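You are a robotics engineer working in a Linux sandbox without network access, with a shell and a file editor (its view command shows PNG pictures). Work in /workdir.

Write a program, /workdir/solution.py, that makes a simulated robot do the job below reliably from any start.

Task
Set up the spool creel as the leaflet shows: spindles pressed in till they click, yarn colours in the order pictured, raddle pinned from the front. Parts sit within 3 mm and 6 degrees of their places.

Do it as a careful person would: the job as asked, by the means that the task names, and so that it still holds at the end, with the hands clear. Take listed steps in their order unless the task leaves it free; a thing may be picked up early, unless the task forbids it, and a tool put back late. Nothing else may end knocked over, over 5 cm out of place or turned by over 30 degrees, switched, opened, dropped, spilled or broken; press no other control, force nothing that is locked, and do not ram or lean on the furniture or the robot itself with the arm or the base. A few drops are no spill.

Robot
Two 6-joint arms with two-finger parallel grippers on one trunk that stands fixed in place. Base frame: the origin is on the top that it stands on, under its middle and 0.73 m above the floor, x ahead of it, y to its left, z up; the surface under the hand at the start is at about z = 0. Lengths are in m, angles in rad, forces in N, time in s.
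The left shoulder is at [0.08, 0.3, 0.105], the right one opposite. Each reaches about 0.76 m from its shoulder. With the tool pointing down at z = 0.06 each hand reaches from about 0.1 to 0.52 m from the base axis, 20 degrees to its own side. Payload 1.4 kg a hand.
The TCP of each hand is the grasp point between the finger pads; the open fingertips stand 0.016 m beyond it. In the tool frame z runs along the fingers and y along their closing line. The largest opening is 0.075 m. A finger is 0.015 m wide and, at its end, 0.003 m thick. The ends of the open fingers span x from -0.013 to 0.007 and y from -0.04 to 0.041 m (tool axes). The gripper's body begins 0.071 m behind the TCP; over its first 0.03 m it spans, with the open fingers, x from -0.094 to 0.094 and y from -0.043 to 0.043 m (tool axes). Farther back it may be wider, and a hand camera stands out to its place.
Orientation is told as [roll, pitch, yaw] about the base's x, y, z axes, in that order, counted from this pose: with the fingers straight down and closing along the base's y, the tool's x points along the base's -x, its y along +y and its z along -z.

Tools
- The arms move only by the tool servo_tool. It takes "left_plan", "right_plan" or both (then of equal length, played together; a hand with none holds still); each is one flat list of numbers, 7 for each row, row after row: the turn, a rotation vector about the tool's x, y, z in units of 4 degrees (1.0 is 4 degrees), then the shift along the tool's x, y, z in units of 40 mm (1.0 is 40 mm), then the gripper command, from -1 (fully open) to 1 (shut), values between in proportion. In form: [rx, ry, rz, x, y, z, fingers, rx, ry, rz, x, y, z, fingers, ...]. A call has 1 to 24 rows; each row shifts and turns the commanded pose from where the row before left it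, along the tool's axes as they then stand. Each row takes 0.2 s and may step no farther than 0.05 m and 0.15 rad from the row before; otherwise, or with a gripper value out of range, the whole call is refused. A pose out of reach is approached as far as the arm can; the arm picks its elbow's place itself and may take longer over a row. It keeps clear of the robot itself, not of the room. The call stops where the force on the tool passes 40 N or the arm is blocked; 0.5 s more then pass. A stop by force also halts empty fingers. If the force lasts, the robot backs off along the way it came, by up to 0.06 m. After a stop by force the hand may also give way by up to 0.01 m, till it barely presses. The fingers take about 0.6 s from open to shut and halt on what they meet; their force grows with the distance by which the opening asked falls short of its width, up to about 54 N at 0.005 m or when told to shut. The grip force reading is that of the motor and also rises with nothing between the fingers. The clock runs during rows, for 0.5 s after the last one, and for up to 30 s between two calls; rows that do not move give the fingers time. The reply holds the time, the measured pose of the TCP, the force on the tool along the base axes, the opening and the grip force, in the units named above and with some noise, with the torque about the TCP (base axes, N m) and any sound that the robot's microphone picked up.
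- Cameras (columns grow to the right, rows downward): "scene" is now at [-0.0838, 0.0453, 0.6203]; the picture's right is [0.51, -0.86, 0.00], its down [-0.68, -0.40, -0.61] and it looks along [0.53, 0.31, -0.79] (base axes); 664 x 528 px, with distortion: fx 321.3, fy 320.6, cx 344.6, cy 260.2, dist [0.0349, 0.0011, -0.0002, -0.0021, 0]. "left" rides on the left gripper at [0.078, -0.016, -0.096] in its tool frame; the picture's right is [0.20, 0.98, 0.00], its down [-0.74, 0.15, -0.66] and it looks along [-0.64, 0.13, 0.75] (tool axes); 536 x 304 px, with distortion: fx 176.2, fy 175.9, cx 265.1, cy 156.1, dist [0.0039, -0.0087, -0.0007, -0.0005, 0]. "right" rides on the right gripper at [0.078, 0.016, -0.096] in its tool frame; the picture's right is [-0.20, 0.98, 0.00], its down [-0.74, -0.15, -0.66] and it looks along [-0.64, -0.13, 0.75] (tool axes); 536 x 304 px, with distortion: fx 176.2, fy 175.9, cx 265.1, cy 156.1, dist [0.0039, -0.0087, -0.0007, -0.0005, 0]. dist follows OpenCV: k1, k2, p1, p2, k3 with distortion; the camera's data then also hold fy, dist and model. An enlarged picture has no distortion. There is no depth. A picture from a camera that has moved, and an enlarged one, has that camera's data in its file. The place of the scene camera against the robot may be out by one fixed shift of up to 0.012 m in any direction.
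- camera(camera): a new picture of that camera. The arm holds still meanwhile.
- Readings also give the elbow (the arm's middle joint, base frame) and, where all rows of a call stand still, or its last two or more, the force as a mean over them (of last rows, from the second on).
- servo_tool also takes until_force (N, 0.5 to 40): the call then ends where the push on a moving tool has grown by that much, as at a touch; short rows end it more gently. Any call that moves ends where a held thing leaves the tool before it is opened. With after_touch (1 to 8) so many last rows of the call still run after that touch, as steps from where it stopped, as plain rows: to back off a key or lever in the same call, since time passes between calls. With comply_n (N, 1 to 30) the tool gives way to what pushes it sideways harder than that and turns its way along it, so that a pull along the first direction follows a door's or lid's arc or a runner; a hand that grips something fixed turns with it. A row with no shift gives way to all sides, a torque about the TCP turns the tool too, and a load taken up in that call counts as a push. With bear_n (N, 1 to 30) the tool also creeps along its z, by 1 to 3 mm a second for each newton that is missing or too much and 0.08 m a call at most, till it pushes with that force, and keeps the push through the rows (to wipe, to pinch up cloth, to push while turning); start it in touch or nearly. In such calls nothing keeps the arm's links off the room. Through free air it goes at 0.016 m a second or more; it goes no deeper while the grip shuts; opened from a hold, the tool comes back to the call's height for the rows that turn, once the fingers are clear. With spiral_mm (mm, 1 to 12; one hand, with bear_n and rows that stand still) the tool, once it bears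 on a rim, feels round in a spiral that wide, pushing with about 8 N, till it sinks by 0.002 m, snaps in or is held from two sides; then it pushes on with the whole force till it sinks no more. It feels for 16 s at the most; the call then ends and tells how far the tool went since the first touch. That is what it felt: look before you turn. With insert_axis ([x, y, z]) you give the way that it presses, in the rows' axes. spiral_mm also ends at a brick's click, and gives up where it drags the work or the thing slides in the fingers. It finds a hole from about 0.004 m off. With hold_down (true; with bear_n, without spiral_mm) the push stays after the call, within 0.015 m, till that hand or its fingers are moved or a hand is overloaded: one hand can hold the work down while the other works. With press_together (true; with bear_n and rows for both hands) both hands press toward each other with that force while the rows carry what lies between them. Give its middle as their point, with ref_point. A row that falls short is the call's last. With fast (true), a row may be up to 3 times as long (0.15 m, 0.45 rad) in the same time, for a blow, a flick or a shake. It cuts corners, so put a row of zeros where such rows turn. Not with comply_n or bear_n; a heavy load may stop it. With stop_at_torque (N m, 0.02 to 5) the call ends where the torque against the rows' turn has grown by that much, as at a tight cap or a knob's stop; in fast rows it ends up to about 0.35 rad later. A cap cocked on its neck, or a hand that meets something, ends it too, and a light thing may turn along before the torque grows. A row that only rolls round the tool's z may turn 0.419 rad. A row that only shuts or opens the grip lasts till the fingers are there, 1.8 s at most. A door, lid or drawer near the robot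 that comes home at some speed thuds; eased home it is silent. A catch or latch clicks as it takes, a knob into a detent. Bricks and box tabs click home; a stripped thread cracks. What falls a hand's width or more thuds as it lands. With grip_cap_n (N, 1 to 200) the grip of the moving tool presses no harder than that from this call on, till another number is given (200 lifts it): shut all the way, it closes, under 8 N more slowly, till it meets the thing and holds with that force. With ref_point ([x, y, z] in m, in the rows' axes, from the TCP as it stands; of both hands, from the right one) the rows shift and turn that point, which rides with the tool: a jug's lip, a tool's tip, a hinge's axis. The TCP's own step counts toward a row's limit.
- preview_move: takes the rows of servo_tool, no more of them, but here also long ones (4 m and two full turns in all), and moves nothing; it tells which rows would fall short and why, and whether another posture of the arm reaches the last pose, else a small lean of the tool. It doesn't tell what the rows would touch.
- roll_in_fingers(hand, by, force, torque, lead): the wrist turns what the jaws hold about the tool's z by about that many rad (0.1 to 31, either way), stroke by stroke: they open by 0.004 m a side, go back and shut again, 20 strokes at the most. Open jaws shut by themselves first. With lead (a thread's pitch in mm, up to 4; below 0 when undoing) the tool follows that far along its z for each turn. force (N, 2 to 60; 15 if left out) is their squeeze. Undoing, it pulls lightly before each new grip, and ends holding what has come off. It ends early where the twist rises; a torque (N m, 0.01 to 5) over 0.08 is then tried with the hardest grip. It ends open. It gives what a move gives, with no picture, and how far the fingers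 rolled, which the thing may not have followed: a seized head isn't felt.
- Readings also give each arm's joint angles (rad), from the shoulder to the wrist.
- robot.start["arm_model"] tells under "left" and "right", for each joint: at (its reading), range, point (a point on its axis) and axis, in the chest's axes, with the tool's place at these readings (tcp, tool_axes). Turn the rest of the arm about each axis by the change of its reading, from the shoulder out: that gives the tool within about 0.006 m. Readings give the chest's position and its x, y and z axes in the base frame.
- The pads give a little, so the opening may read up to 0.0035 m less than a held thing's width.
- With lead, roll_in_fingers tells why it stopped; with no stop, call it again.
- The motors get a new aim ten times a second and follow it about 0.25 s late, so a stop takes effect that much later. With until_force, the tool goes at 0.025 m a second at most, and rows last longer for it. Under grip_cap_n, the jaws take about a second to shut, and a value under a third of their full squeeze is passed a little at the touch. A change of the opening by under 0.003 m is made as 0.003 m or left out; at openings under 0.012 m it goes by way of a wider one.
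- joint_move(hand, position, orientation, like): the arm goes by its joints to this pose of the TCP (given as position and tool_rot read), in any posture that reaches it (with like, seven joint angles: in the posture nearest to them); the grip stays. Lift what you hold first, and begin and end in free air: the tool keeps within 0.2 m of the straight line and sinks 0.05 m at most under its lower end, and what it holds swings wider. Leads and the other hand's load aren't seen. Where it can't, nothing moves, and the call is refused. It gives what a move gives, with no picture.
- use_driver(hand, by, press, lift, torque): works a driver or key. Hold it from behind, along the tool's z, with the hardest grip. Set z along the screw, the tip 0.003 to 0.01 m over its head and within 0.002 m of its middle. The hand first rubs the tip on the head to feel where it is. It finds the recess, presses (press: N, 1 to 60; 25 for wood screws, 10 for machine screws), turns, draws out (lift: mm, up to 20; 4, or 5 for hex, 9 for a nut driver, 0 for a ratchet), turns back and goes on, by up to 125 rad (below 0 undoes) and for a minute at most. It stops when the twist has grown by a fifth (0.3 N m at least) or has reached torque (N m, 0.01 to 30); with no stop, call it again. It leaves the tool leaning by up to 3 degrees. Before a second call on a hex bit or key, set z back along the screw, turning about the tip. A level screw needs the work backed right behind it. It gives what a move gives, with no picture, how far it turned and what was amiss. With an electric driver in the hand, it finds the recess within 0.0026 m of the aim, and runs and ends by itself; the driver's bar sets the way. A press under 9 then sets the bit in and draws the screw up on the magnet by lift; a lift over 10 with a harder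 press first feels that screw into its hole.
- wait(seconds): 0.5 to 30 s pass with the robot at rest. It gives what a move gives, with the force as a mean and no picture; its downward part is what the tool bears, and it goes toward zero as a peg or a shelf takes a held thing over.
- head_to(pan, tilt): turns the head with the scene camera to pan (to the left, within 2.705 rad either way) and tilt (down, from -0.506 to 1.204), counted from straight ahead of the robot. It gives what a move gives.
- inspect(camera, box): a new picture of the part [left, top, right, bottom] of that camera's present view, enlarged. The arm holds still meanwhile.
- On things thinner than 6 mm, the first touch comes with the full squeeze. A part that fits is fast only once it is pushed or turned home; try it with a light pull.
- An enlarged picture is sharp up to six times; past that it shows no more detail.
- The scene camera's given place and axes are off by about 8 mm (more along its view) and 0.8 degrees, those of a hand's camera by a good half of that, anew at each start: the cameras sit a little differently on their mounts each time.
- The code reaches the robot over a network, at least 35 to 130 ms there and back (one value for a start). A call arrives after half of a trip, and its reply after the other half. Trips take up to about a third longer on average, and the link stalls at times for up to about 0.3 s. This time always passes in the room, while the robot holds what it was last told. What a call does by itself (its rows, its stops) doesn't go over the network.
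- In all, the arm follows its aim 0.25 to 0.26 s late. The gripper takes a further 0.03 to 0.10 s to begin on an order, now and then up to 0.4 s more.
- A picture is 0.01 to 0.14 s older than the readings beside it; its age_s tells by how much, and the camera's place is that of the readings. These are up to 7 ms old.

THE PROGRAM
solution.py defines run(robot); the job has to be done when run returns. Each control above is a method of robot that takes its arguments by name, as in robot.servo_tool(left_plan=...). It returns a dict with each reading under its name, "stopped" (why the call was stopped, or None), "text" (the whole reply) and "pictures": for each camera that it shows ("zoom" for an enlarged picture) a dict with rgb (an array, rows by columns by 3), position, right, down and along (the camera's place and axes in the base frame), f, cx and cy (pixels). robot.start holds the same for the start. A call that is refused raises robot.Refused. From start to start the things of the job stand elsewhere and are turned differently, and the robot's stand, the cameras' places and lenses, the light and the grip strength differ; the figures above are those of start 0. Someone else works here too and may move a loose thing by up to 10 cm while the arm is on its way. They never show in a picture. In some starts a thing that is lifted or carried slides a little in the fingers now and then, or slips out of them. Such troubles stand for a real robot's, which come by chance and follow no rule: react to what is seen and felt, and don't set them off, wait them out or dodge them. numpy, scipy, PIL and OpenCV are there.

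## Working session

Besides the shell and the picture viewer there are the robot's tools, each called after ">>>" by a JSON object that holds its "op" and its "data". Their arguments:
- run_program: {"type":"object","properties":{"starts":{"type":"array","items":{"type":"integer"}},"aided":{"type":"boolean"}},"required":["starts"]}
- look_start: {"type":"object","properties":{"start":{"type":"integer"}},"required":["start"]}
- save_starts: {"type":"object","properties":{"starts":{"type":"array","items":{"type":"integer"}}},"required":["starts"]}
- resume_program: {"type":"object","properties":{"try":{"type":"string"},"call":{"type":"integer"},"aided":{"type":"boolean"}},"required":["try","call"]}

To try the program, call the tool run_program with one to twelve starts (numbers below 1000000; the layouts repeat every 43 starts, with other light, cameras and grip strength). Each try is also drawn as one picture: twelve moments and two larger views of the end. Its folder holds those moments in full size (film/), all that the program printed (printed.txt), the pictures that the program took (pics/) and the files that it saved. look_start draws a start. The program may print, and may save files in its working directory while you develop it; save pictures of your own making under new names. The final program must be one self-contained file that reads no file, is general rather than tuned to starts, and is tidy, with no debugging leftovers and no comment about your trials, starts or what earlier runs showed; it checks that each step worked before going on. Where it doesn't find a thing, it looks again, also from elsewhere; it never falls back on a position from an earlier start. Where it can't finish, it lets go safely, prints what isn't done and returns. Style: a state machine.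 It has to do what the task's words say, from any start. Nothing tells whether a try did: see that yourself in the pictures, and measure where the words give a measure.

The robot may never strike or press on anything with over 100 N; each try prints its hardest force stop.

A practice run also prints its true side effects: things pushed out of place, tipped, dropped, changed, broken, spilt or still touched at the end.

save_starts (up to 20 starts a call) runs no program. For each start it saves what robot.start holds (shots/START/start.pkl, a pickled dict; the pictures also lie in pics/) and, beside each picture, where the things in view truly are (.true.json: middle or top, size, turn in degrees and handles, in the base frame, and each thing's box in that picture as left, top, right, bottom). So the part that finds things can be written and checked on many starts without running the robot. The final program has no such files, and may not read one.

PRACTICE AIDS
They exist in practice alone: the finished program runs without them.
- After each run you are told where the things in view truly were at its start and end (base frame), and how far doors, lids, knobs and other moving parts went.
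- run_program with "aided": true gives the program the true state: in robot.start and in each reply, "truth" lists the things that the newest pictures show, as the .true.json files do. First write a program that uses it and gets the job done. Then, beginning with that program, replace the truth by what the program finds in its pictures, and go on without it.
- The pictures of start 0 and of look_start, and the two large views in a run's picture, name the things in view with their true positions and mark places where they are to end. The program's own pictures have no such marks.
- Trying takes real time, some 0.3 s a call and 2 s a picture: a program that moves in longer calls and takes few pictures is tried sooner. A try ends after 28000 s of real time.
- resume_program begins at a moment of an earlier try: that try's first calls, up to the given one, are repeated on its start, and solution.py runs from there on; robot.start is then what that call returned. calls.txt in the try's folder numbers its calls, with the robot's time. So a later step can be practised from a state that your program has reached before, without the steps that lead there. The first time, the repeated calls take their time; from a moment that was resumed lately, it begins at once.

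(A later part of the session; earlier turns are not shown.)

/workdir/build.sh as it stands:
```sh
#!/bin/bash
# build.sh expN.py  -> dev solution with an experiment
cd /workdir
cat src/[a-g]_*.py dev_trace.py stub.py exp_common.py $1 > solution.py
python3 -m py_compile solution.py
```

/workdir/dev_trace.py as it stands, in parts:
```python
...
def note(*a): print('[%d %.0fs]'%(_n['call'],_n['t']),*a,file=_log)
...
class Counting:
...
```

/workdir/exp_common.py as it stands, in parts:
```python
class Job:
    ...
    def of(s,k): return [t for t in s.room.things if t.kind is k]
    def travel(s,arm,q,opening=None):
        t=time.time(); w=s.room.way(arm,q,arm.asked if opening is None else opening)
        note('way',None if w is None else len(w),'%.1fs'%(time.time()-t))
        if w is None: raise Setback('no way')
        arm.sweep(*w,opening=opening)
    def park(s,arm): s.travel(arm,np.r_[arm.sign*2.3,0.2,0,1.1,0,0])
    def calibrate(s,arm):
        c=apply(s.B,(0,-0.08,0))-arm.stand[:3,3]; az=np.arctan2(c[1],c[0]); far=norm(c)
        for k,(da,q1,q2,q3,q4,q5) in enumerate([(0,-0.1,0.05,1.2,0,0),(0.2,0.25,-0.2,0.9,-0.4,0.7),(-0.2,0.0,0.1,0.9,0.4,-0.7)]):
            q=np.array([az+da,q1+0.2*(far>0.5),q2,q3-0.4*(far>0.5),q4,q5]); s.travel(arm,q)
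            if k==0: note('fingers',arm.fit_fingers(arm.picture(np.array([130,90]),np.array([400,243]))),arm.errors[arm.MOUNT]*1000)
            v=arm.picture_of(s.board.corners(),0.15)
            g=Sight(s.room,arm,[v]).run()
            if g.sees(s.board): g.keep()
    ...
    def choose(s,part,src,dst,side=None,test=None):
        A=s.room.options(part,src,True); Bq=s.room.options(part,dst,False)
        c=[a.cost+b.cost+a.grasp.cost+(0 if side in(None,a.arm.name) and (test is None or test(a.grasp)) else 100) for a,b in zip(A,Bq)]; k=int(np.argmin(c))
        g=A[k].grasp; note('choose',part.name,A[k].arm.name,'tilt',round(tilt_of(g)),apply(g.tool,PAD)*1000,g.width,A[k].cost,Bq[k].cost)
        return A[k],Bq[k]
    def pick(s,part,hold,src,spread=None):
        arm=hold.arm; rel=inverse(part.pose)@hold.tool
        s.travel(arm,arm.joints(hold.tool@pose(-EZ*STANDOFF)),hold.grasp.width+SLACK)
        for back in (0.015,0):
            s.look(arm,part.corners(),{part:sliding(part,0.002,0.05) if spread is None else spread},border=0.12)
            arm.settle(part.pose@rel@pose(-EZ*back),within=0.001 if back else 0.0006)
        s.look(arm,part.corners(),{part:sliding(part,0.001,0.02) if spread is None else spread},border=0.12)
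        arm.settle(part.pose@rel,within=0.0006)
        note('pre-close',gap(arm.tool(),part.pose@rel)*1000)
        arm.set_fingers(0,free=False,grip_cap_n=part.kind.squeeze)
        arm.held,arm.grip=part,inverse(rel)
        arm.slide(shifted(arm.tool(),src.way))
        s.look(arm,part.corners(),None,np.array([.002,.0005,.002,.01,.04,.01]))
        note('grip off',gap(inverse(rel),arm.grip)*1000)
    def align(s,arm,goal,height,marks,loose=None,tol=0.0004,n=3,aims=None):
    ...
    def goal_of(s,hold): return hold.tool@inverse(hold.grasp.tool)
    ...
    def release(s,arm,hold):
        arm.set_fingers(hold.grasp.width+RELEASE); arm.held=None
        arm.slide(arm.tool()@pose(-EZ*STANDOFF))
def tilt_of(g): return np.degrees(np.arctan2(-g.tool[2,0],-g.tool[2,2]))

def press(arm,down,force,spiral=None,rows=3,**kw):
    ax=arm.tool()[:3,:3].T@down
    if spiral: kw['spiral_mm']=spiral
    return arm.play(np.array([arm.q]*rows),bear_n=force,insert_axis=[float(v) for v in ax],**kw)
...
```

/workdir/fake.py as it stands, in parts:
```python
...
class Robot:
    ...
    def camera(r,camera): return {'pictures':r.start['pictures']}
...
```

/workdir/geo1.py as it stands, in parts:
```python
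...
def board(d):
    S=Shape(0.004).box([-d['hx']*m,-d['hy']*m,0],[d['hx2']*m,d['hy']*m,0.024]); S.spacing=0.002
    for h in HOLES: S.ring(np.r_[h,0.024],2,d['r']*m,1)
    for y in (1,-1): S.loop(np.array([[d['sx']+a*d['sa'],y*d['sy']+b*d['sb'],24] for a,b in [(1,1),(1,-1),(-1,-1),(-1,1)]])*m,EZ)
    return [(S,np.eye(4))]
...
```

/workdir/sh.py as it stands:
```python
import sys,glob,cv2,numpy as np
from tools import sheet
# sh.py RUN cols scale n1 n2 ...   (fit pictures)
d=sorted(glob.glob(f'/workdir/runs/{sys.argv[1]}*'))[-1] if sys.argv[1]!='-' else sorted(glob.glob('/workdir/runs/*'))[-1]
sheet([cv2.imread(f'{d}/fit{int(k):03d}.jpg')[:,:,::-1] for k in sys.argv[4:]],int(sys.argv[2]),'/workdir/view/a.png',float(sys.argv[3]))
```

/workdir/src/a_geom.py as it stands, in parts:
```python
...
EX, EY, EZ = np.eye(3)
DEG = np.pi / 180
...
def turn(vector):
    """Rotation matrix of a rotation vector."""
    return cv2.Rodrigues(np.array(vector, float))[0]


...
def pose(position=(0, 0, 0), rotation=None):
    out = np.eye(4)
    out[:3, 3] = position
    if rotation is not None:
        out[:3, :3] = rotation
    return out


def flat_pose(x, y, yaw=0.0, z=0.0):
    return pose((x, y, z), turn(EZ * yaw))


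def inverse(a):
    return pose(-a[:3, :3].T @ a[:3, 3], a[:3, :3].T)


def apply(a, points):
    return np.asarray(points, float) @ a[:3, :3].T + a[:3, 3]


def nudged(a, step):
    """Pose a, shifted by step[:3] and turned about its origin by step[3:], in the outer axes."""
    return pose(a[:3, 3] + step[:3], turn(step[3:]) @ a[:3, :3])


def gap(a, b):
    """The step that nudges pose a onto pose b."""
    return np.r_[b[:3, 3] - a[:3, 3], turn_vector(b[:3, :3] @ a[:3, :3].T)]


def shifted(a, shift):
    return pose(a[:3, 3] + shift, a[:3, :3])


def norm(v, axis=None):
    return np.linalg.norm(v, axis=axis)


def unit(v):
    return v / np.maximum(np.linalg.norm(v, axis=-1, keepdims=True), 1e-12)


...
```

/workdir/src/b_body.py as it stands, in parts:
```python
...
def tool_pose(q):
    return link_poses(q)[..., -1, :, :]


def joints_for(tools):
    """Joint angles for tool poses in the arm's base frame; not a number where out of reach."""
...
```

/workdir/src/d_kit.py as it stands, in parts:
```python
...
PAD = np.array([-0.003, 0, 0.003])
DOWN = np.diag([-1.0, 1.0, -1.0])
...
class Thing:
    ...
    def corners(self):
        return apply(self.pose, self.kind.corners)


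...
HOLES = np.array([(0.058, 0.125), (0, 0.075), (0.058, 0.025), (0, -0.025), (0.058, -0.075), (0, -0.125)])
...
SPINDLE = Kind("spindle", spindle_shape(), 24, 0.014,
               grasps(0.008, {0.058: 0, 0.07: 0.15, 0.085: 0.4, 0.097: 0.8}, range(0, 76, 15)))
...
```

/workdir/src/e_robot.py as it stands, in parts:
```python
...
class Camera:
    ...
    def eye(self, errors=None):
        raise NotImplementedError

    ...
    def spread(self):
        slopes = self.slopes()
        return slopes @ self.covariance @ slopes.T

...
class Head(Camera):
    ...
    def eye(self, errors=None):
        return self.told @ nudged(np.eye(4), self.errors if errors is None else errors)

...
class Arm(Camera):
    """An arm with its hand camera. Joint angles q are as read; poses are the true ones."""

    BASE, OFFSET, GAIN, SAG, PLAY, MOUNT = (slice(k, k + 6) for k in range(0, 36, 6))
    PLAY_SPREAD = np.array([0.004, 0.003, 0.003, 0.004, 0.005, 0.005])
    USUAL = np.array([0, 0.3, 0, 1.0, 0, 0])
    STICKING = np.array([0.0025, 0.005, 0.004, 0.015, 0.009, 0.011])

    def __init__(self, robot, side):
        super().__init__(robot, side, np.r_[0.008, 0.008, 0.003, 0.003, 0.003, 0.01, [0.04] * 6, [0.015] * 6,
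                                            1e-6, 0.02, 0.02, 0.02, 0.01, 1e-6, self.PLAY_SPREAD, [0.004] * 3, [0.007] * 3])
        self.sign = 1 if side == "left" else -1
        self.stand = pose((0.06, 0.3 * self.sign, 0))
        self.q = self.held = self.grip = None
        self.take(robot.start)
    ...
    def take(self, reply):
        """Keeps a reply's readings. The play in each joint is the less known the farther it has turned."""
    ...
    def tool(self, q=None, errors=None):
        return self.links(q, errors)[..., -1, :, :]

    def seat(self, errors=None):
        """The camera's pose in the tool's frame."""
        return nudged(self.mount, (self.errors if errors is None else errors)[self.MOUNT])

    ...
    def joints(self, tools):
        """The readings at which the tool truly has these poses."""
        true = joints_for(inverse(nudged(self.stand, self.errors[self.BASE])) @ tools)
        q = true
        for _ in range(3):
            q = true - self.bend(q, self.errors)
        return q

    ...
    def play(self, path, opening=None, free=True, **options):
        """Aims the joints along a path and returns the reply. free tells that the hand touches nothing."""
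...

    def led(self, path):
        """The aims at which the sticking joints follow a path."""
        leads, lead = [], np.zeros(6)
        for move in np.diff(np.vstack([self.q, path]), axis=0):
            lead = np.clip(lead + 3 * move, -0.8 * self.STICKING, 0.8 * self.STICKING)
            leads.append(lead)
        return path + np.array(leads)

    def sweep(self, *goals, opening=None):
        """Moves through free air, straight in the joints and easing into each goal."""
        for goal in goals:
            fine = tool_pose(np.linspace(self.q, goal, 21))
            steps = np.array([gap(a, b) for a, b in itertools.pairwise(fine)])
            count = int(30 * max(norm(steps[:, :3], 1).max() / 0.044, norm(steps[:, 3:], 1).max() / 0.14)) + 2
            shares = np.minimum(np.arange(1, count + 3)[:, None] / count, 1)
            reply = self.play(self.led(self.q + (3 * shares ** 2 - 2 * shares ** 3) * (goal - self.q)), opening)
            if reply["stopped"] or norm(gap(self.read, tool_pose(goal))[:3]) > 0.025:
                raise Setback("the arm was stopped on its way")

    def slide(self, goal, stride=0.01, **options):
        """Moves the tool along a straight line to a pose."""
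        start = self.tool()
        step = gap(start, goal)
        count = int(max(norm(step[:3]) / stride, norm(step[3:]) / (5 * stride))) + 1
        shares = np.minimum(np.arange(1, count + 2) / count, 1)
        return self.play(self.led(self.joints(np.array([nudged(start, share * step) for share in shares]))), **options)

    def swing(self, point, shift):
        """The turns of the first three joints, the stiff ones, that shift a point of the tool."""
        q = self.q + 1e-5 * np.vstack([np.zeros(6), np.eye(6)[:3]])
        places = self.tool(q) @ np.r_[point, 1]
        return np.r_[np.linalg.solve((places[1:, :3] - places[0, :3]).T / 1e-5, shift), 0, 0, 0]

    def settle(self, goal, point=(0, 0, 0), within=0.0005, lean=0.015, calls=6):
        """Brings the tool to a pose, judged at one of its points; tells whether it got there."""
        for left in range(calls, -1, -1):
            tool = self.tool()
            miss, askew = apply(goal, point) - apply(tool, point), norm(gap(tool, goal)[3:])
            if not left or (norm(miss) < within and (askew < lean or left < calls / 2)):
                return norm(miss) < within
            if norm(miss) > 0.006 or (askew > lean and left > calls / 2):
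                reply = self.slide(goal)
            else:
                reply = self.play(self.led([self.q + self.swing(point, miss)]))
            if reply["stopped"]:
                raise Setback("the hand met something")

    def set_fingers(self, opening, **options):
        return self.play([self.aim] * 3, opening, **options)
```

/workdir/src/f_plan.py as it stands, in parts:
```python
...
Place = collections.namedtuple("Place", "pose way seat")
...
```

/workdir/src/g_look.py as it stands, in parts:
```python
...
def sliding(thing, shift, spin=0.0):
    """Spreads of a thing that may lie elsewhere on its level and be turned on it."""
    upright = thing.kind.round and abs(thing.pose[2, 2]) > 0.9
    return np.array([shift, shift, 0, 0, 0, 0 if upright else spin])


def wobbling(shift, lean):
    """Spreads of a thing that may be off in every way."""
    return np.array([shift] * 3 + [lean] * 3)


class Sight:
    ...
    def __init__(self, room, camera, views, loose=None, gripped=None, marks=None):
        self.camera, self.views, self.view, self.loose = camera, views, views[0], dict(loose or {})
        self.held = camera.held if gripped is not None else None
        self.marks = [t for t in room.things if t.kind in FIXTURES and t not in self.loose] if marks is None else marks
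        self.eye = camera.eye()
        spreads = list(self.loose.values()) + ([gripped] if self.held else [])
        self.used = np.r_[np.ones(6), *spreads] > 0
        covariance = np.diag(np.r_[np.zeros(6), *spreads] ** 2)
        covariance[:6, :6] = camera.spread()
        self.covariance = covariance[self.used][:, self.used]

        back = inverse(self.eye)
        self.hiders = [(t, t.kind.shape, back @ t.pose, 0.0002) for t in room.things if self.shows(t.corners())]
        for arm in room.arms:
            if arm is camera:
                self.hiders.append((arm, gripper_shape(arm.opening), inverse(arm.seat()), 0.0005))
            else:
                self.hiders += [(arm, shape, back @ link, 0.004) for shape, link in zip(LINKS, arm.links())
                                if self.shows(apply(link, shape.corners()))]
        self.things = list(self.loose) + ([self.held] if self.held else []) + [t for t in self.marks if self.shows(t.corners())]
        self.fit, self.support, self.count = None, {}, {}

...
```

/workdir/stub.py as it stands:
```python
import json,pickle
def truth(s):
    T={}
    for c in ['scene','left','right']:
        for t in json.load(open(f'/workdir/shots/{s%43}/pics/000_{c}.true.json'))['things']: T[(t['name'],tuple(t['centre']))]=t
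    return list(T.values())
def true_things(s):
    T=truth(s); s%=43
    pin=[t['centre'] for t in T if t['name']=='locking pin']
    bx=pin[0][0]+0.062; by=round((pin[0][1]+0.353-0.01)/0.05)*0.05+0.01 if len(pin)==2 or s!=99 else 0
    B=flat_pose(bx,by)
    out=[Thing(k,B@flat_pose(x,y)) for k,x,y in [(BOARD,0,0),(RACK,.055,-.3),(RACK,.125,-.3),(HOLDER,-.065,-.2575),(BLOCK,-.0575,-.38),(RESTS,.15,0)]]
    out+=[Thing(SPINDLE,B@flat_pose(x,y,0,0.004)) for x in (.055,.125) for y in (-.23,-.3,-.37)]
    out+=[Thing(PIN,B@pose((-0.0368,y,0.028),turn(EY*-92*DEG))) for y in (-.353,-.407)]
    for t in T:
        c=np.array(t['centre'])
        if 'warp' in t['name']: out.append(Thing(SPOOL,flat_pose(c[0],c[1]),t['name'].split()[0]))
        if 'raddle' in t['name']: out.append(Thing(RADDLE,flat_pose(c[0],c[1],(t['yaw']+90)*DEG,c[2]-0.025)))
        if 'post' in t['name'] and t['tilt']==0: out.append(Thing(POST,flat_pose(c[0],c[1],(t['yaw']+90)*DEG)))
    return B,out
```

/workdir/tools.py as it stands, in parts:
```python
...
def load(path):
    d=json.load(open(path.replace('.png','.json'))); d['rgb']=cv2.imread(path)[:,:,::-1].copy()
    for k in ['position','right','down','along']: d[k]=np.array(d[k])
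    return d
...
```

```bash
cd /workdir && cat runs/032*/out.txt | grep -v rows; python3 -c "
import pickle,numpy as np
np.set_printoptions(precision=1,suppress=True,linewidth=200)
L=pickle.load(open('runs/032_start0/log.pkl','rb'))
for t,n,q0,a0,a,d,q in L[6:20]: print(n,'want',d[:3]*1e3,'daim',(a-a0)[:3]*1e3,'moved',(q-q0)*1e3,'e',(a-q)*1e3)
"
```

```text
[2 5s] t: 5.5
left_position: [0.3609, 0.4518, 0.1111]
left_tool_rot: [0.003, -0.262, 0.452]
left_contact_force: [-0.6, -0.8, 0.3]
left_wrist_torque: [0.0, 0.0, 0.02]
left_opening: 0.0751
left_grasp_force: 0.0
left_joint angles: [-0.466, 0.171, 0.0, 1.681, 1.026, 1.571, -0.014]
left_elbow: [0.1183, 0.3289,  5.5
[2 5s] [[ 0.49  0.06  1.11 -1.16 -1.13  0.48  6.2 ]
 [ 0.49  0.06  1.11 -1.16 -1.13  0.48  7.  ]
 [ 0.49  0.05  0.74 -0.77 -1.13  0.48  7.7 ]
 [ 0.49  0.05  0.74 -0.77 -1.13  0.48  8.5 ]
 [ 0.49  0.05  0.74 -0.77 -1.13  0.48  9.2 ]
 [ 0.49  0.05  0.74 -0.77 -1.13  0.48 10.  ]
 [ 0.49  0.05  0.74 -0.77 -1.13  0.48 10.7 ]
 [ 0.49  0.05  0.74 -0.77 -1.13  0.48 11.5 ]]
[2 5s] 15 a rms [0.97 1.48 1.18] med [0.86 0.75 0.88] edge [ 1.47  2.99 -1.38  1.18 -3.72 -0.44]
[3 42s] t: 42.6
left_position: [0.3102, 0.2493, 0.1097]
left_tool_rot: [-0.015, -0.703, -0.174]
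left_contact_force: [0.9, 0.3, -0.6]
left_wrist_torque: [0.03, 0.0, -0.02]
left_opening: 0.0751
left_grasp_force: 0.0
left_joint angles: [0.195, -0.553, 0.0, 2.396, 0.593, 1.569, 0.016]
left_elbow: [-0.0571, 0.32 42.6
[3 42s] [[-1.07  0.66  0.09 -0.73  0.4   0.71 43.4 ]
 [-1.07  0.66  0.09 -0.73  0.4   0.71 44.1 ]
 [-1.07  0.66  0.09 -0.73  0.4   0.71 44.9 ]
 [-1.07  0.66  0.09 -0.73  0.4   0.71 45.6 ]
 [-1.07  0.66  0.09 -0.73  0.4   0.71 46.4 ]
 [-1.07  0.66  0.09 -0.73  0.4   0.71 47.1 ]
 [-1.07  0.66  0.09 -0.73  0.4   0.71 47.9 ]
 [-1.07  0.66  0.09 -0.73  0.4   0.71 48.6 ]]
[3 42s] 40 a rms [1.36 1.3  1.25] med [1.22 0.99 0.99] edge [-1.1   0.59  1.68  1.07 -4.53 -1.4 ]
a want [ 1.1  8.5 -8.6] daim [ 4.9  8.5 -8.6] moved [ 2.4  6.4 -4.  -1.4  1.2 -0.5] e [ 1.1  7.3 -8.7 -0.2 -2.  -0.3]
a want [-2.   0.9 -3.1] daim [-3.   0.9 -3.1] moved [ -3.   10.6 -14.1   0.4  -0.8  -1. ] e [ 1.1 -2.4  2.3 -0.7 -1.2  0.7]
a want [ 1.7 -9.3 10.5] daim [ 1.7 -8.8  8.5] moved [ 2.6 -5.9  7.7 -0.9 -0.1  0.6] e [ 0.1 -5.3  3.1  0.2 -1.1  0.1]
a want [ -1.8 -18.9  17.7] daim [ -0.8 -18.9  17.7] moved [ -1.6 -17.6  14.5   2.1   0.1  -0.6] e [ 0.9 -6.6  6.3 -1.9 -1.2  0.7]
a want [-0.2  0.4  0.9] daim [0.  4.6 0.9] moved [ 0.2  0.2  7.2 -0.4  0.   0.2] e [ 0.7 -2.2  0.  -1.5 -1.3  0.4]
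a want [-0.5 -0.2 -5.8] daim [-0.3  0.  -3.6] moved [ 0.5 -0.5  0.6 -0.1 -0.1  0.5] e [-0.1 -1.7 -4.1 -1.4 -1.1 -0.1]
a want [ 1.9  2.8 -3.8] daim [ 2.1  2.3 -3.8] moved [-0.5  0.3 -4.9  0.5  0.8  0.5] e [ 2.5  0.3 -3.1 -1.9 -2.  -0.6]
a want [1.7 2.9 0.4] daim [1.7 2.9 3.6] moved [ 2.9 -0.   1.1 -0.1 -1.2  0.9] e [ 1.3  3.3 -0.6 -1.8 -0.7 -1.5]
a want [-0.5  2.9 -0.6] daim [-1.9  2.9 -3. ] moved [-0.4  1.2 -0.2  0.1  0.1 -0.4] e [-0.2  5.  -3.4 -1.9 -0.9 -1.1]
a want [-3.6  2.8 -5.5] daim [-3.6  2.8 -5.5] moved [-3.6  5.1 -5.5 -1.6  1.6 -2.5] e [-0.2  2.6 -3.4 -0.2 -2.5  1.4]
a want [-0.7 -3.8  1.8] daim [ -0.7 -13.    4.6] moved [-2.1 -5.5 -1.5  2.  -0.  -0.1] e [ 1.2 -4.9  2.7 -2.2 -2.4  1.5]
a want [1.4 3.4 1.1] daim [ 1.6 10.9  1.1] moved [ 1.8  5.   1.7 -1.7 -1.4  1.8] e [ 0.9  1.   2.1 -0.6 -1.  -0.2]
a want [ 3.4  2.9 -6.4] daim [  3.4   2.9 -11.9] moved [  2.6   5.2 -10.6   0.3   1.3  -1.4] e [ 1.8 -1.3  0.8 -0.9 -2.3  1.1]
a want [ 0.1 -2.   3.8] daim [ 0.  -5.6  5.1] moved [-0.7 -1.7  3.1 -1.5  0.2 -0.6] e [ 2.4 -5.2  2.8  0.6 -2.5  1.8]
```

```bash
cd /workdir && python3 - <<'EOF'
import re
s=open('src/e_robot.py').read()
s=s.replace("STICKING = np.array([0.0025, 0.005, 0.004, 0.015, 0.009, 0.011])","STICKING = np.array([0.0013, 0.0035, 0.0028, 0.011, 0.007, 0.009])")
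a=s.index("    def led(self, path):"); b=s.index("    def sweep(")
s=s[:a]+'''    def led(self, path):
        """The aims at which the sticking joints follow a path."""
        leads, lead = [], np.clip(self.aim - self.q, -self.STICKING, self.STICKING)
        for move in np.diff(np.vstack([self.q, path]), axis=0):
            lead = lead + (np.sign(move) * self.STICKING - lead) * np.tanh(np.abs(move) / self.STICKING)
            leads.append(lead)
        return path + np.array(leads)

'''+s[b:]
s=s.replace("reply = self.play(self.led([self.q + self.swing(point, miss)]))","reply = self.play(self.led([self.q + self.swing(point, miss)] * 2), comply_n=30)")
open('src/e_robot.py','w').write(s)
s=open('src/g_look.py').read()
s=s.replace("""        covariance[:6, :6] = camera.spread()
""","""        covariance[:6, :6] = camera.spread()
        if self.held and gripped[0] < 0.003:
            ray = unit(camera.grip[:3, 3] - camera.seat()[:3, 3])
            across = np.eye(3) - 0.97 * np.outer(ray, ray)
            covariance[-6:-3, -6:-3] = across @ covariance[-6:-3, -6:-3] @ across
""")
open('src/g_look.py','w').write(s)
s=open('exp_common.py').read()
s=s.replace("""        note('pre-close',gap(arm.tool(),part.pose@rel)*1000)
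        arm.set_fingers(0,free=False,grip_cap_n=part.kind.squeeze)
        arm.held,arm.grip=part,inverse(rel)
""","""        s.look(arm,part.corners(),{part:sliding(part,0.001,0.02) if spread is None else spread},border=0.12)
        note('pre-close',gap(arm.tool(),part.pose@rel)*1000)
        e=gap(nudged(pose(PAD),np.zeros(6)),inverse(arm.tool())@part.pose@rel@pose(PAD))*(1,0,1,0,1,0)
        arm.set_fingers(0,free=False,grip_cap_n=part.kind.squeeze)
        arm.held,arm.grip=part,nudged(pose(PAD),e)@pose(-PAD)@inverse(rel); g0=arm.grip
""").replace("note('grip off',gap(inverse(rel),arm.grip)*1000)","note('grip off',gap(g0,arm.grip)*1000)")
open('exp_common.py','w').write(s)
EOF
cat > exp5.py <<'EOF'
def stir(L,tip,start,end,radius,n=20,turns=2.5):
    k=np.arange(1,n+1)/n; r=radius*np.sin(np.pi*k)**0.5; a=2*np.pi*turns*k
    return L.play(L.led(np.array([L.q+L.swing(tip,np.array([r[i]*np.cos(a[i]),r[i]*np.sin(a[i]),-start-(end-start)*k[i]])) for i in range(n)])),free=False,comply_n=30)
def run(robot):
    j=Job(Counting(robot))
    for a in j.arms: a.sweep(np.array([0,-0.1,0.03,1.2,0,0]))
    L,R=j.arms; rng=np.random.default_rng(1)
    j.park(R); j.calibrate(L); G=np.array([.001,.0003,.001,.005,.015,.005])
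    for k,(p,h) in enumerate(list(zip(j.of(SPINDLE),HOLES))[:3]):
        src=Place(p.pose,EZ*0.027,j.fix); dst=Place(j.B@flat_pose(*h,0,0.01),EZ*0.03,j.fix)
        a,b=j.choose(p,src,dst,'left',lambda g: abs(tilt_of(g)-[15,30,45][k])<1)
        j.pick(p,a,src); goal=j.goal_of(b)
        j.travel(L,L.joints(goal@pose(EZ*0.035)@inverse(L.grip)))
        j.align(L,goal,0.026,[j.board],n=1,tol=0.002)
        def est(): return gap(np.eye(4),inverse(goal)@p.pose)*np.r_[[1000]*3,[1/DEG]*3]
        def look():
            j.look(L,np.vstack([p.corners(),goal[:3,3]]),None,G,[j.board],0.15,apply(p.pose,[(x,y,z) for x in(-.012,.012) for y in(-.012,.012) for z in(-.004,.028)]))
            return est()
        for t in range(16):
            c0=_n['call']; v=t%4
            for r in range(3):
                L.settle(goal@pose((0,0,0.0165))@inverse(L.grip),L.grip[:3,3],0.0007,calls=3); e=look()
                if norm(e[:2])<0.7: break
            up=e[2]/1000-0.014
            if v==0: stir(L,L.grip[:3,3],0,up+0.004,0,4)
            elif v==1: stir(L,L.grip[:3,3],up-0.0005,up+0.004,0.001)
            elif v==2: stir(L,L.grip[:3,3],up-0.0005,up+0.004,0.0018)
            else:
                press(L,-EZ,10,3); 
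            e1=est(); f=look()
            note('RES',v,'seen',e[:3],'calls',_n['call']-c0,'down',e1[:3],'seen',f[:5],'Fz',L.force[2],'IN' if f[2]<12 else 'OUT')
            if v==3:
                T=L.stand@L.read; L.take(robot.joint_move(hand='left',position=[float(v) for v in T[:3,3]],orientation=[float(v) for v in Rotation.from_matrix(T[:3,:3]@DOWN).as_euler('xyz')])); L.aim=joints_for(inverse(L.stand)@T)
            if t<15: L.slide(shifted(L.tool(),EZ*(0.019-f[2]/1000)))
        if f[2]>12: return
        L.slide(shifted(L.tool(),-EZ*f[2]/1000),0.004,free=False); note('deep',est(),look(),L.force); q0=L.aim
        for d in range(1,9):
            r=L.play([q0+L.swing(L.grip[:3,3],-EZ*0.0025*d)]*2,free=False); note('push',d,est()[:3],L.force)
            if 'snap' in r['text'] or r['stopped']: break
        L.play([q0]*2,free=False); note('back',est(),look(),L.force)
        j.release(L,b)
        j.look(L,p.corners(),{p:wobbling(0.002,0.02)},None,[j.board]); e=gap(goal,p.pose); note('final',e[:3]*1000,e[3:]/DEG)
EOF
./build.sh exp5.py
```

```text
(no output)
```

>>> {"op": "run_program", "data": {"starts": [0]}}

```text
start 0: the program ran to its end; ended at 247 s after 225 calls; force stops 0; side effects: sc spindle0 is still touched; picture: runs/033_start0/film.png
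truly, at the start (base frame, m): blue warp spool middle [0.327, 0.695, 0.034], turned -92.0 degrees; orange warp spool middle [0.136, 0.556, 0.034], turned -98.0 degrees; cream warp spool middle [0.49, 0.687, 0.034], turned -93.0 degrees; green warp spool middle [0.102, 0.663, 0.034], turned 119.0 degrees; yellow warp spool middle [0.268, 0.574, 0.034], turned -91.0 degrees; red warp spool middle [0.506, 0.609, 0.034], turned 124.0 degrees; forked post middle [0.45, -0.089, 0.043], turned 79.0 degrees; forked post middle [0.247, -0.087, 0.043], turned 136.0 degrees; raddle middle [0.458, 0.36, 0.027], turned -90.0 degrees; locking pin middle [0.246, 0.007, 0.028], turned -90.0 degrees; locking pin middle [0.246, -0.047, 0.028], turned -90.0 degrees; spool spindle middle [0.363, 0.13, 0.057], turned -90.0 degrees; spool spindle middle [0.363, 0.06, 0.057], turned -90.0 degrees; spool spindle middle [0.363, -0.01, 0.057], turned -90.0 degrees; spool spindle middle [0.433, 0.13, 0.057], turned -90.0 degrees; spool spindle middle [0.433, 0.06, 0.057], turned -90.0 degrees
truly, at the end (base frame, m): blue warp spool middle [0.327, 0.695, 0.034], turned -92.0 degrees; orange warp spool middle [0.136, 0.556, 0.034], turned -98.0 degrees; cream warp spool middle [0.49, 0.687, 0.034], turned -93.0 degrees; green warp spool middle [0.102, 0.663, 0.034], turned 119.0 degrees; yellow warp spool middle [0.268, 0.574, 0.034], turned -91.0 degrees; red warp spool middle [0.506, 0.609, 0.034], turned 124.0 degrees; forked post middle [0.45, -0.089, 0.043], turned 79.0 degrees; forked post middle [0.247, -0.087, 0.043], turned 136.0 degrees; raddle middle [0.458, 0.36, 0.027], turned -90.0 degrees; locking pin middle [0.246, 0.007, 0.028], turned -90.0 degrees; locking pin middle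 [0.246, -0.047, 0.028], turned -90.0 degrees; spool spindle middle [0.364, 0.484, 0.078], turned -59.0 degrees; spool spindle middle [0.363, 0.06, 0.057], turned -90.0 degrees; spool spindle middle [0.363, -0.01, 0.057], turned -90.0 degrees; spool spindle middle [0.433, 0.13, 0.057], turned -90.0 degrees; spool spindle middle [0.433, 0.06, 0.057], turned -90.0 degrees
```

```bash
cd /workdir && grep -E "RES|choose|grip off|final|pre-close|NOT" runs/033*/out.txt | cut -c1-170
```

```text
[11 21s] choose spindle left tilt 15 [ 0.  0. 70.] 0.008 0.6831082577952536 0.5872996557033594
[23 32s] pre-close [-0.44 -0.08  0.15  2.46  4.15  5.07]
[26 35s] grip off [ -0.48  -0.01   0.43  -1.11 -13.7    0.28]
[36 45s] RES 0 seen [ 0.23  0.3  16.86] calls 6 down [ 1.87  0.53 10.53] seen [ 1.59  0.38 10.78 -0.32  0.47] Fz -2.6 IN
[54 59s] RES 1 seen [-0.48 -0.11 16.06] calls 17 down [ 0.5   0.62 11.  ] seen [ 1.3  -0.07 11.42  0.07  0.33] Fz 0.8 IN
[63 68s] RES 2 seen [-0.51 -0.14 17.37] calls 8 down [ 1.02 -0.09  9.45] seen [1.01 0.06 9.45 0.23 1.65] Fz -3.6 IN
[75 91s] RES 3 seen [ 0.22  0.04 16.56] calls 11 down [-1.76  0.79 12.19] seen [-0.74  0.56 13.03 -0.59 -0.16] Fz 10.1 OUT
[89 100s] RES 0 seen [-0.31 -0.23 15.79] calls 13 down [ 0.76  0.2  10.95] seen [ 1.48  0.2  11.44  0.22  0.39] Fz -0.6 IN
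[98 109s] RES 1 seen [ 0.46 -0.39 15.64] calls 8 down [ 2.41 -0.55 12.55] seen [ 3.11 -1.12 13.64 -0.08  0.24] Fz 9.1 OUT
[115 122s] RES 2 seen [ 0.4   0.3  17.28] calls 16 down [ 0.77 -0.13 10.79] seen [ 1.24  0.35 10.94 -0.08  0.64] Fz 2.6 IN
[123 142s] RES 3 seen [-0.38  0.21 16.12] calls 7 down [-1.82  2.24 11.91] seen [-0.75  0.66 12.73 -0.85  0.24] Fz 11.0 OUT
[142 155s] RES 0 seen [-0.81 -0.6  15.91] calls 18 down [-0.87 -0.6  12.51] seen [ 0.24 -0.4  12.84  0.28  0.84] Fz 2.6 OUT
[150 163s] RES 1 seen [-0.35  0.33 15.79] calls 7 down [ 1.48 -0.45 11.6 ] seen [ 1.95 -0.52 12.07  0.16  0.28] Fz 2.4 OUT
[167 176s] RES 2 seen [ 0.34 -0.22 16.47] calls 16 down [ 0.8  -0.71  9.99] seen [ 1.22  0.36 10.3   0.04  0.85] Fz 0.4 IN
[176 198s] RES 3 seen [ 0.05 -0.03 16.32] calls 8 down [-1.55  2.19 11.7 ] seen [-0.79  0.79 12.54 -0.79  0.19] Fz 13.4 OUT
[187 204s] RES 0 seen [-0.22 -0.08 15.97] calls 10 down [-0.87  0.17 12.5 ] seen [ 0.7   0.22 12.37  0.22  0.6 ] Fz 5.4 OUT
[199 214s] RES 1 seen [ 0.03 -0.32 16.87] calls 11 down [ 0.96 -0.42 10.4 ] seen [ 1.41  0.25 10.85  0.03  0.58] Fz -1.6 IN
[208 223s] RES 2 seen [ 0.23 -0.09 16.88] calls 8 down [ 1.14 -0.26 10.41] seen [ 1.3   0.18 10.49  0.21  1.99] Fz 1.1 IN
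[221 246s] RES 3 seen [-0.49 -0.19 16.05] calls 12 down [-0.8   0.69 11.54] seen [ 0.28  0.23 12.32 -0.64 -0.77] Fz 9.5 OUT
```

```bash
cd /workdir && sed -n 1,32p runs/033*/out.txt | cut -c1-200; python3 sh.py - 1 0.8 7 10 11
```

```text
[2 4s] way 1 0.1s
[4 12s] way 1 0.0s
[6 13s] fingers True [-2.03 -1.99  3.31 -3.97 -1.06  2.81]
[7 13s]    pic 1 l f192 r68 base 0.92/206 rack 0.74/112 rack 0.58/138 rests 0.46/126 | [-0.3  3.5  3.9 -0.8  3.6 -1.3]
[7 13s] way 1 0.1s
[9 16s]    pic 2 l f152 r17 rack 0.55/52 rack 0.75/143 | [ 2.6 -1.8  0.4  0.   0.3 -0.2]
[9 16s] way 1 0.1s
[11 21s]    pic 3 l f287 r17 base 0.95/159 rests 0.73/149 | [ 0.2  1.1 -0.7  0.5  0.6 -0.1]
[11 21s] choose spindle left tilt 15 [ 0.  0. 70.] 0.008 0.6831082577952536 0.5872996557033594
[11 21s] way 2 0.1s
[14 25s]    pic 4 l f382 r27 spindle 0.81/138 base 0.81/97 rack 0.75/128 rack 0.68/138 rests 0.81/69 | [2.9 2.5 0.3 0.5 0.  0.1] [-0.1  0.   0.   0.   0.   0. ]
[16 28s]    l 2 rows {'comply_n': 30} err [-1.8   0.88  0.4 ] [ 3  7 -7 -2 -7  9] F [ 1.1 -1.4  1.5] w 25.7 g 0.1  
[17 29s]    l 2 rows {'comply_n': 30} err [-0.99  1.11 -1.74] [-1 -3 -3 -3 -3  6] F [ 0.2 -0.9 -1.9] w 25.7 g 0.0  
[18 29s]    pic 5 l f330 r17 spindle 0.84/138 base 0.75/92 rack 0.77/134 rack 0.68/139 rests 0.82/69 | [-0.2 -0.4  0.6  0.1  0.1 -0.2] [ 0.  -0.1  0.   0.   0.   0. ]
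[20 31s]    l 2 rows {'comply_n': 30} err [ 0.09 -0.4  -0.13] [ 0 -4  5 -4  1  1] F [ 3.1 -3.   0.8] w 25.7 g 0.0  
[21 32s]    l 2 rows {'comply_n': 30} err [-0.22 -0.3  -0.77] [ 1 -4  2 -3  1  2] F [ 2.1 -0.5 -0.3] w 25.7 g 0.0  
[22 32s]    pic 6 l f304 r9 spindle 0.81/138 base 0.77/97 rack 0.75/129 rack 0.65/140 rests 0.84/69 | [ 0.5  0.3  0.3 -0.   0.1  0.1] [-0.1 -0.1  0.   0.   0.   0. ]
[23 32s]    pic 7 l f304 r8 spindle 0.78/138 base 0.76/97 rack 0.74/132 rack 0.64/142 rests 0.82/69 | [ 0.1  0.1  0.  -0.   0.  -0. ] [ 0. -0.  0.  0.  0.  0.]
[23 32s] pre-close [-0.44 -0.08  0.15  2.46  4.15  5.07]
[24 34s]    l 3 rows {'grip_cap_n': 200} err [-0.52 -0.5  -0.59] [ 2 -4  3 -4 -1  3] F [1.5 0.  0.8] w 6.7 g 54.2  
[26 35s]    pic 8 l f354 r13 spindle 0.87/85 base 0.79/72 rack 0.96/62 rack 0.69/127 rests 0.83/69 | [ 0.   0.4 -0.1  0.   0.1  0. ] [ 0.4 -0.1  0.2 -0.1 -0.8  0. ]
[26 35s] grip off [ -0.48  -0.01   0.43  -1.11 -13.7    0.28]
[26 35s] way 2 0.1s
[30 42s]    pic 9 l f313 r8 spindle 0.85/85 base 0.95/64 | [ 3.6 -3.2  0.7 -0.2 -0.3  0.1] [ 0.1 -0.   0.1  0.  -0.2 -0. ]
[30 42s] align h 0.026 off [ 3.1  -5.6   2.21] [-0.47 -0.48  0.04]
[33 43s]    pic 10 l f287 r8 spindle 0.84/86 base 0.98/66 | [-0.5 -0.3  0.3 -0.  -0.2  0.1] [-0.   0.1 -0.  -0.  -0.1  0. ]
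[34 45s]    l 4 rows {'comply_n': 30} err [-1.04 -1.42  0.88] [-2  6 -4 -2  6  4] F [-5.6 -4.  -2.6] w 6.7 g 54.0  
[36 45s]    pic 11 l f287 r8 spindle 0.85/85 base 0.90/65 | [-0.2 -0.3  0.2 -0.  -0.   0. ] [-0.  0. -0.  0.  0. -0.]
[36 45s] RES 0 seen [ 0.23  0.3  16.86] calls 6 down [ 1.87  0.53 10.53] seen [ 1.59  0.38 10.78 -0.32  0.47] Fz -2.6 IN
[38 47s]    l 2 rows {'comply_n': 30} err [-0.51  0.58  1.01] [-5  5 -2  2  5  3] F [-2.3 -2.8 -0.3] w 6.7 g 53.8  
[41 48s]    pic 12 l f287 r8 spindle 0.84/85 base 0.95/66 | [-0.1  0.5 -0.5  0.   0.   0.1] [ 0.  0.  0.  0. -0. -0.]
[42 49s]    l 2 rows {'comply_n': 30} err [-1.61 -1.07 -1.84] [ -2  -7   3 -11   6  -7] F [ 0.2  1.  -2.8] w 6.7 g 54.4  
```

View /workdir/view/a.png

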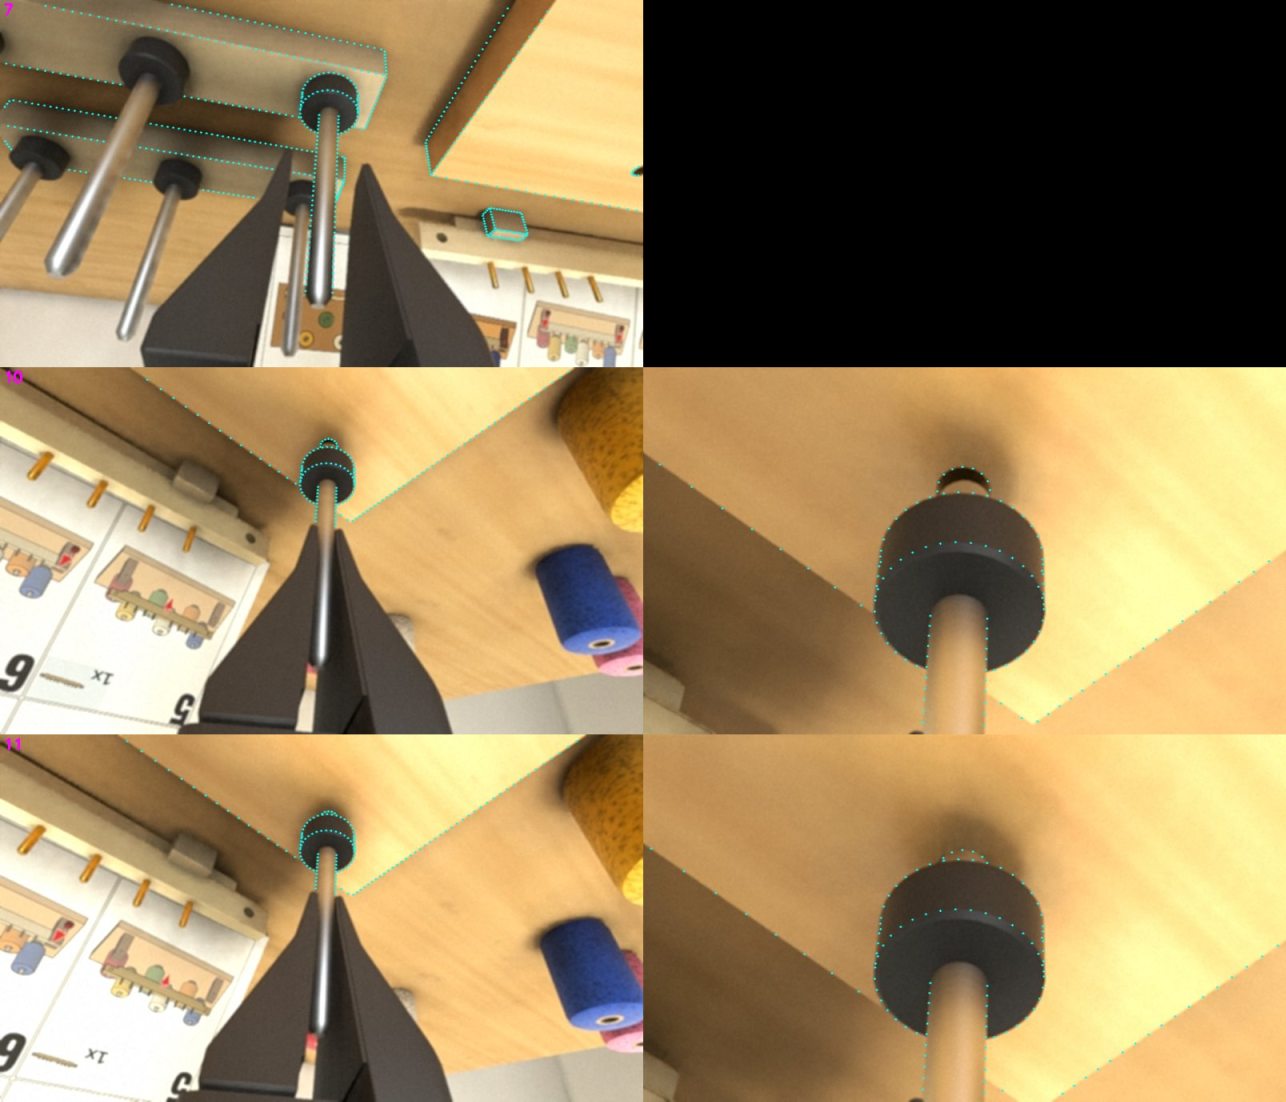

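```bash
cd /workdir && cat > exp9.py <<'EOF'
def run(robot):
    j=Job(Counting(robot)); L,R=j.arms; rng=np.random.default_rng(0); log=[]
    for a in j.arms: a.sweep(np.array([0,-0.1,0.03,1.2,0,0]))
    j.park(R); j.calibrate(L); tip=np.array([0,0,0.016])
    def rec(r):
        log.append((L.q,L.aim,np.array(r['left_contact_force']),np.array(r['left_wrist_torque'])))
    # press on the board's top from above, with sideways loads
    G=pose(apply(j.B,(0.02,0.0,0.044)),turn(EZ*.2)@turn(-EY*25*DEG)@DOWN)
    j.travel(L,L.joints(shifted(G,EZ*0.03)),0.0); L.slide(G); q0=L.aim
    for k in range(40):
        d=L.swing(tip,np.r_[rng.normal(0,0.002,2),-0.006-0.004*min(k/4,1)-rng.random()*0.003])+np.r_[0,0,0,rng.normal(0,0.02,3)]*(k>4)
        r=L.play([q0+d]*2,free=False); rec(r)
        if r['stopped']: q0=L.aim
    L.slide(shifted(G,EZ*0.03))
    j.look(L,j.board.corners())
    # push the board's front edge
    G=pose(apply(j.B,(-0.102,0.05,0.025)),turn(-EY*10*DEG)@DOWN)
    j.travel(L,L.joints(shifted(G,EZ*0.04)),0.0); L.slide(G); q0=L.aim
    for k in range(14):
        r=L.play([q0+L.swing(tip,EX*0.003*k)]*2,free=False); rec(r); note('push',k*3,gap(G,L.tool())[:3]*1000,L.force)
        if r['stopped']: break
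    L.slide(G); L.slide(shifted(G,EZ*0.06))
    j.look(L,j.board.corners(),{j.board:sliding(j.board,0.01,0.05)}); note(gap(j.B,j.board.pose)*1000)
    pickle.dump(log,open('log.pkl','wb'))
EOF
./build.sh exp9.py
cat > an9.py <<'EOF'
import pickle,numpy as np,glob
exec(open('src/a_geom.py').read()); exec(open('src/b_body.py').read())
np.set_printoptions(precision=2,suppress=True,linewidth=200)
L=pickle.load(open(sorted(glob.glob('runs/*'))[-1]+'/log.pkl','rb'))
E=[];T=[]
for q,a,F,M in L:
    J=np.array([gap(tool_pose(q),tool_pose(q+1e-6*e))/1e-6 for e in np.eye(6)]); T.append(J@np.r_[F,M]); E.append(a-q)
E=np.array(E);T=np.array(T)
for k in range(6):
    p=np.polyfit(E[:,k],-T[:,k],1); print(k,'k',p,'res',np.std(np.polyval(p,E[:,k])+T[:,k]),'range',E[:,k].min()*1000,E[:,k].max()*1000,'inv',1/np.polyfit(-T[:,k],E[:,k],1)[0])
EOF
```

```text
(no output)
```

>>> {"op": "run_program", "data": {"starts": [0]}}

```text
start 0: the program ran to its end; ended at 89 s after 74 calls; force stops 10, the hardest at 45 N; side effects: none; picture: runs/034_start0/film.png
truly, at the start (base frame, m): blue warp spool middle [0.327, 0.695, 0.034], turned -92.0 degrees; orange warp spool middle [0.136, 0.556, 0.034], turned -98.0 degrees; cream warp spool middle [0.49, 0.687, 0.034], turned -93.0 degrees; green warp spool middle [0.102, 0.663, 0.034], turned 119.0 degrees; yellow warp spool middle [0.268, 0.574, 0.034], turned -91.0 degrees; red warp spool middle [0.506, 0.609, 0.034], turned 124.0 degrees; forked post middle [0.45, -0.089, 0.043], turned 79.0 degrees; forked post middle [0.247, -0.087, 0.043], turned 136.0 degrees; raddle middle [0.458, 0.36, 0.027], turned -90.0 degrees; locking pin middle [0.246, 0.007, 0.028], turned -90.0 degrees; locking pin middle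 [0.246, -0.047, 0.028], turned -90.0 degrees; spool spindle middle [0.363, 0.13, 0.057], turned -90.0 degrees; spool spindle middle [0.363, 0.06, 0.057], turned -90.0 degrees; spool spindle middle [0.363, -0.01, 0.057], turned -90.0 degrees; spool spindle middle [0.433, 0.13, 0.057], turned -90.0 degrees; spool spindle middle [0.433, 0.06, 0.057], turned -90.0 degrees
truly, at the end (base frame, m): blue warp spool middle [0.327, 0.695, 0.034], turned -92.0 degrees; cream warp spool middle [0.49, 0.687, 0.034], turned -93.0 degrees; yellow warp spool middle [0.268, 0.574, 0.034], turned -91.0 degrees; red warp spool middle [0.506, 0.609, 0.034], turned 124.0 degrees; forked post middle [0.45, -0.089, 0.043], turned 79.0 degrees; forked post middle [0.247, -0.087, 0.043], turned 136.0 degrees; raddle middle [0.458, 0.36, 0.027], turned -90.0 degrees; locking pin middle [0.246, 0.007, 0.028], turned -90.0 degrees; locking pin middle [0.246, -0.047, 0.028], turned -90.0 degrees; spool spindle middle [0.363, 0.13, 0.057], turned -90.0 degrees; spool spindle middle [0.363, 0.06, 0.057], turned -90.0 degrees; spool spindle middle [0.363, -0.01, 0.057], turned -90.0 degrees; spool spindle middle [0.433, 0.13, 0.057], turned -90.0 degrees; spool spindle middle [0.433, 0.06, 0.057], turned -90.0 degrees; spool spindle middle [0.433, -0.01, 0.057], turned -90.0 degrees; creel base middle [0.311, 0.359, 0.012], turned -90.0 degrees
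```

```bash
cd /workdir && python3 an9.py; grep -vE "rows" runs/034*/out.txt | tail -18 | cut -c1-170
```

```text
0 k [117.02  -0.19] res 0.4523450396375316 range -11.99490307909623 6.090204179540592 inv 234.2627764955942
1 k [318.7    3.44] res 2.0030290382551676 range -3.0791579908604483 22.073935870027483 inv 611.0294125893204
2 k [249.95   3.19] res 2.027099628047361 range -13.239285618601215 26.23731054568257 inv 461.1777247774695
3 k [17.78 -0.36] res 0.42872262334883326 range -128.66352025047823 3.4003824269630556 inv 25.79131524990262
4 k [13.42 -0.03] res 0.15555685726190338 range -95.87044357938916 35.33364238040929 inv 15.301690069102161
5 k [8.65 0.01] res 0.06671090966137898 range -22.054334965541262 25.976339441892655 inv 14.533656534645166
[55 67s]    pic 4 l f152 r15 base 0.93/260 rack 0.83/18 rack 0.77/76 rests 0.59/118 | [ 1.9 -3.4 -2.3 -0.2 -0.4 -0.1]
[55 67s] way 1 0.1s
[58 72s] push 0 [-7.98 -3.96  1.29] [-1.4 -2.1 15.1]
[59 73s] push 3 [-7.46 -4.98  0.66] [-6.5 -1.8 16.7]
[60 74s] push 6 [-7.41 -5.02  0.52] [-6.6 -1.4 19.5]
[61 75s] push 9 [-7.36 -5.05  1.05] [-7.6 -0.6 18.5]
[62 76s] push 12 [-6.75 -4.71  1.98] [-7.1 -2.1 17.4]
[63 77s] push 15 [-6.62 -4.82  2.19] [-8.3 -0.1 15. ]
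[64 78s] push 18 [-6.49 -4.92  2.42] [-9.3 -0.5 15.3]
[65 79s] push 21 [-6.59 -5.1   2.35] [-11.2   0.6  14.6]
[66 80s] push 24 [-6.39 -4.96  2.57] [-10.5  -0.2  13.4]
[67 81s] push 27 [-6.19 -5.11  2.92] [-11.5   1.3   9.9]
[68 82s] push 30 [-5.8  -5.14  3.28] [-12.5   0.8  13.8]
[69 83s] push 33 [-5.45 -5.25  3.75] [-10.6   2.3   5. ]
[70 84s] push 36 [-4.73 -5.03  3.97] [-14.    0.6   6.4]
[71 85s] push 39 [-1.48 -5.51  4.75] [-13.9   1.    6.1]
[74 89s]    pic 5 l f227 r32 base 0.85/260 rack 0.73/132 rack 0.80/160 holder 0.92/36 rests 0.59/56 | [ 2.8 -3.3 -1.8 -0.4 -0.6 -0.2] [ 3.2 -1.2  0.   0.   0.  -0.3]
[74 89s] [ 3.15 -1.16  0.    0.    0.   -5.86]
```

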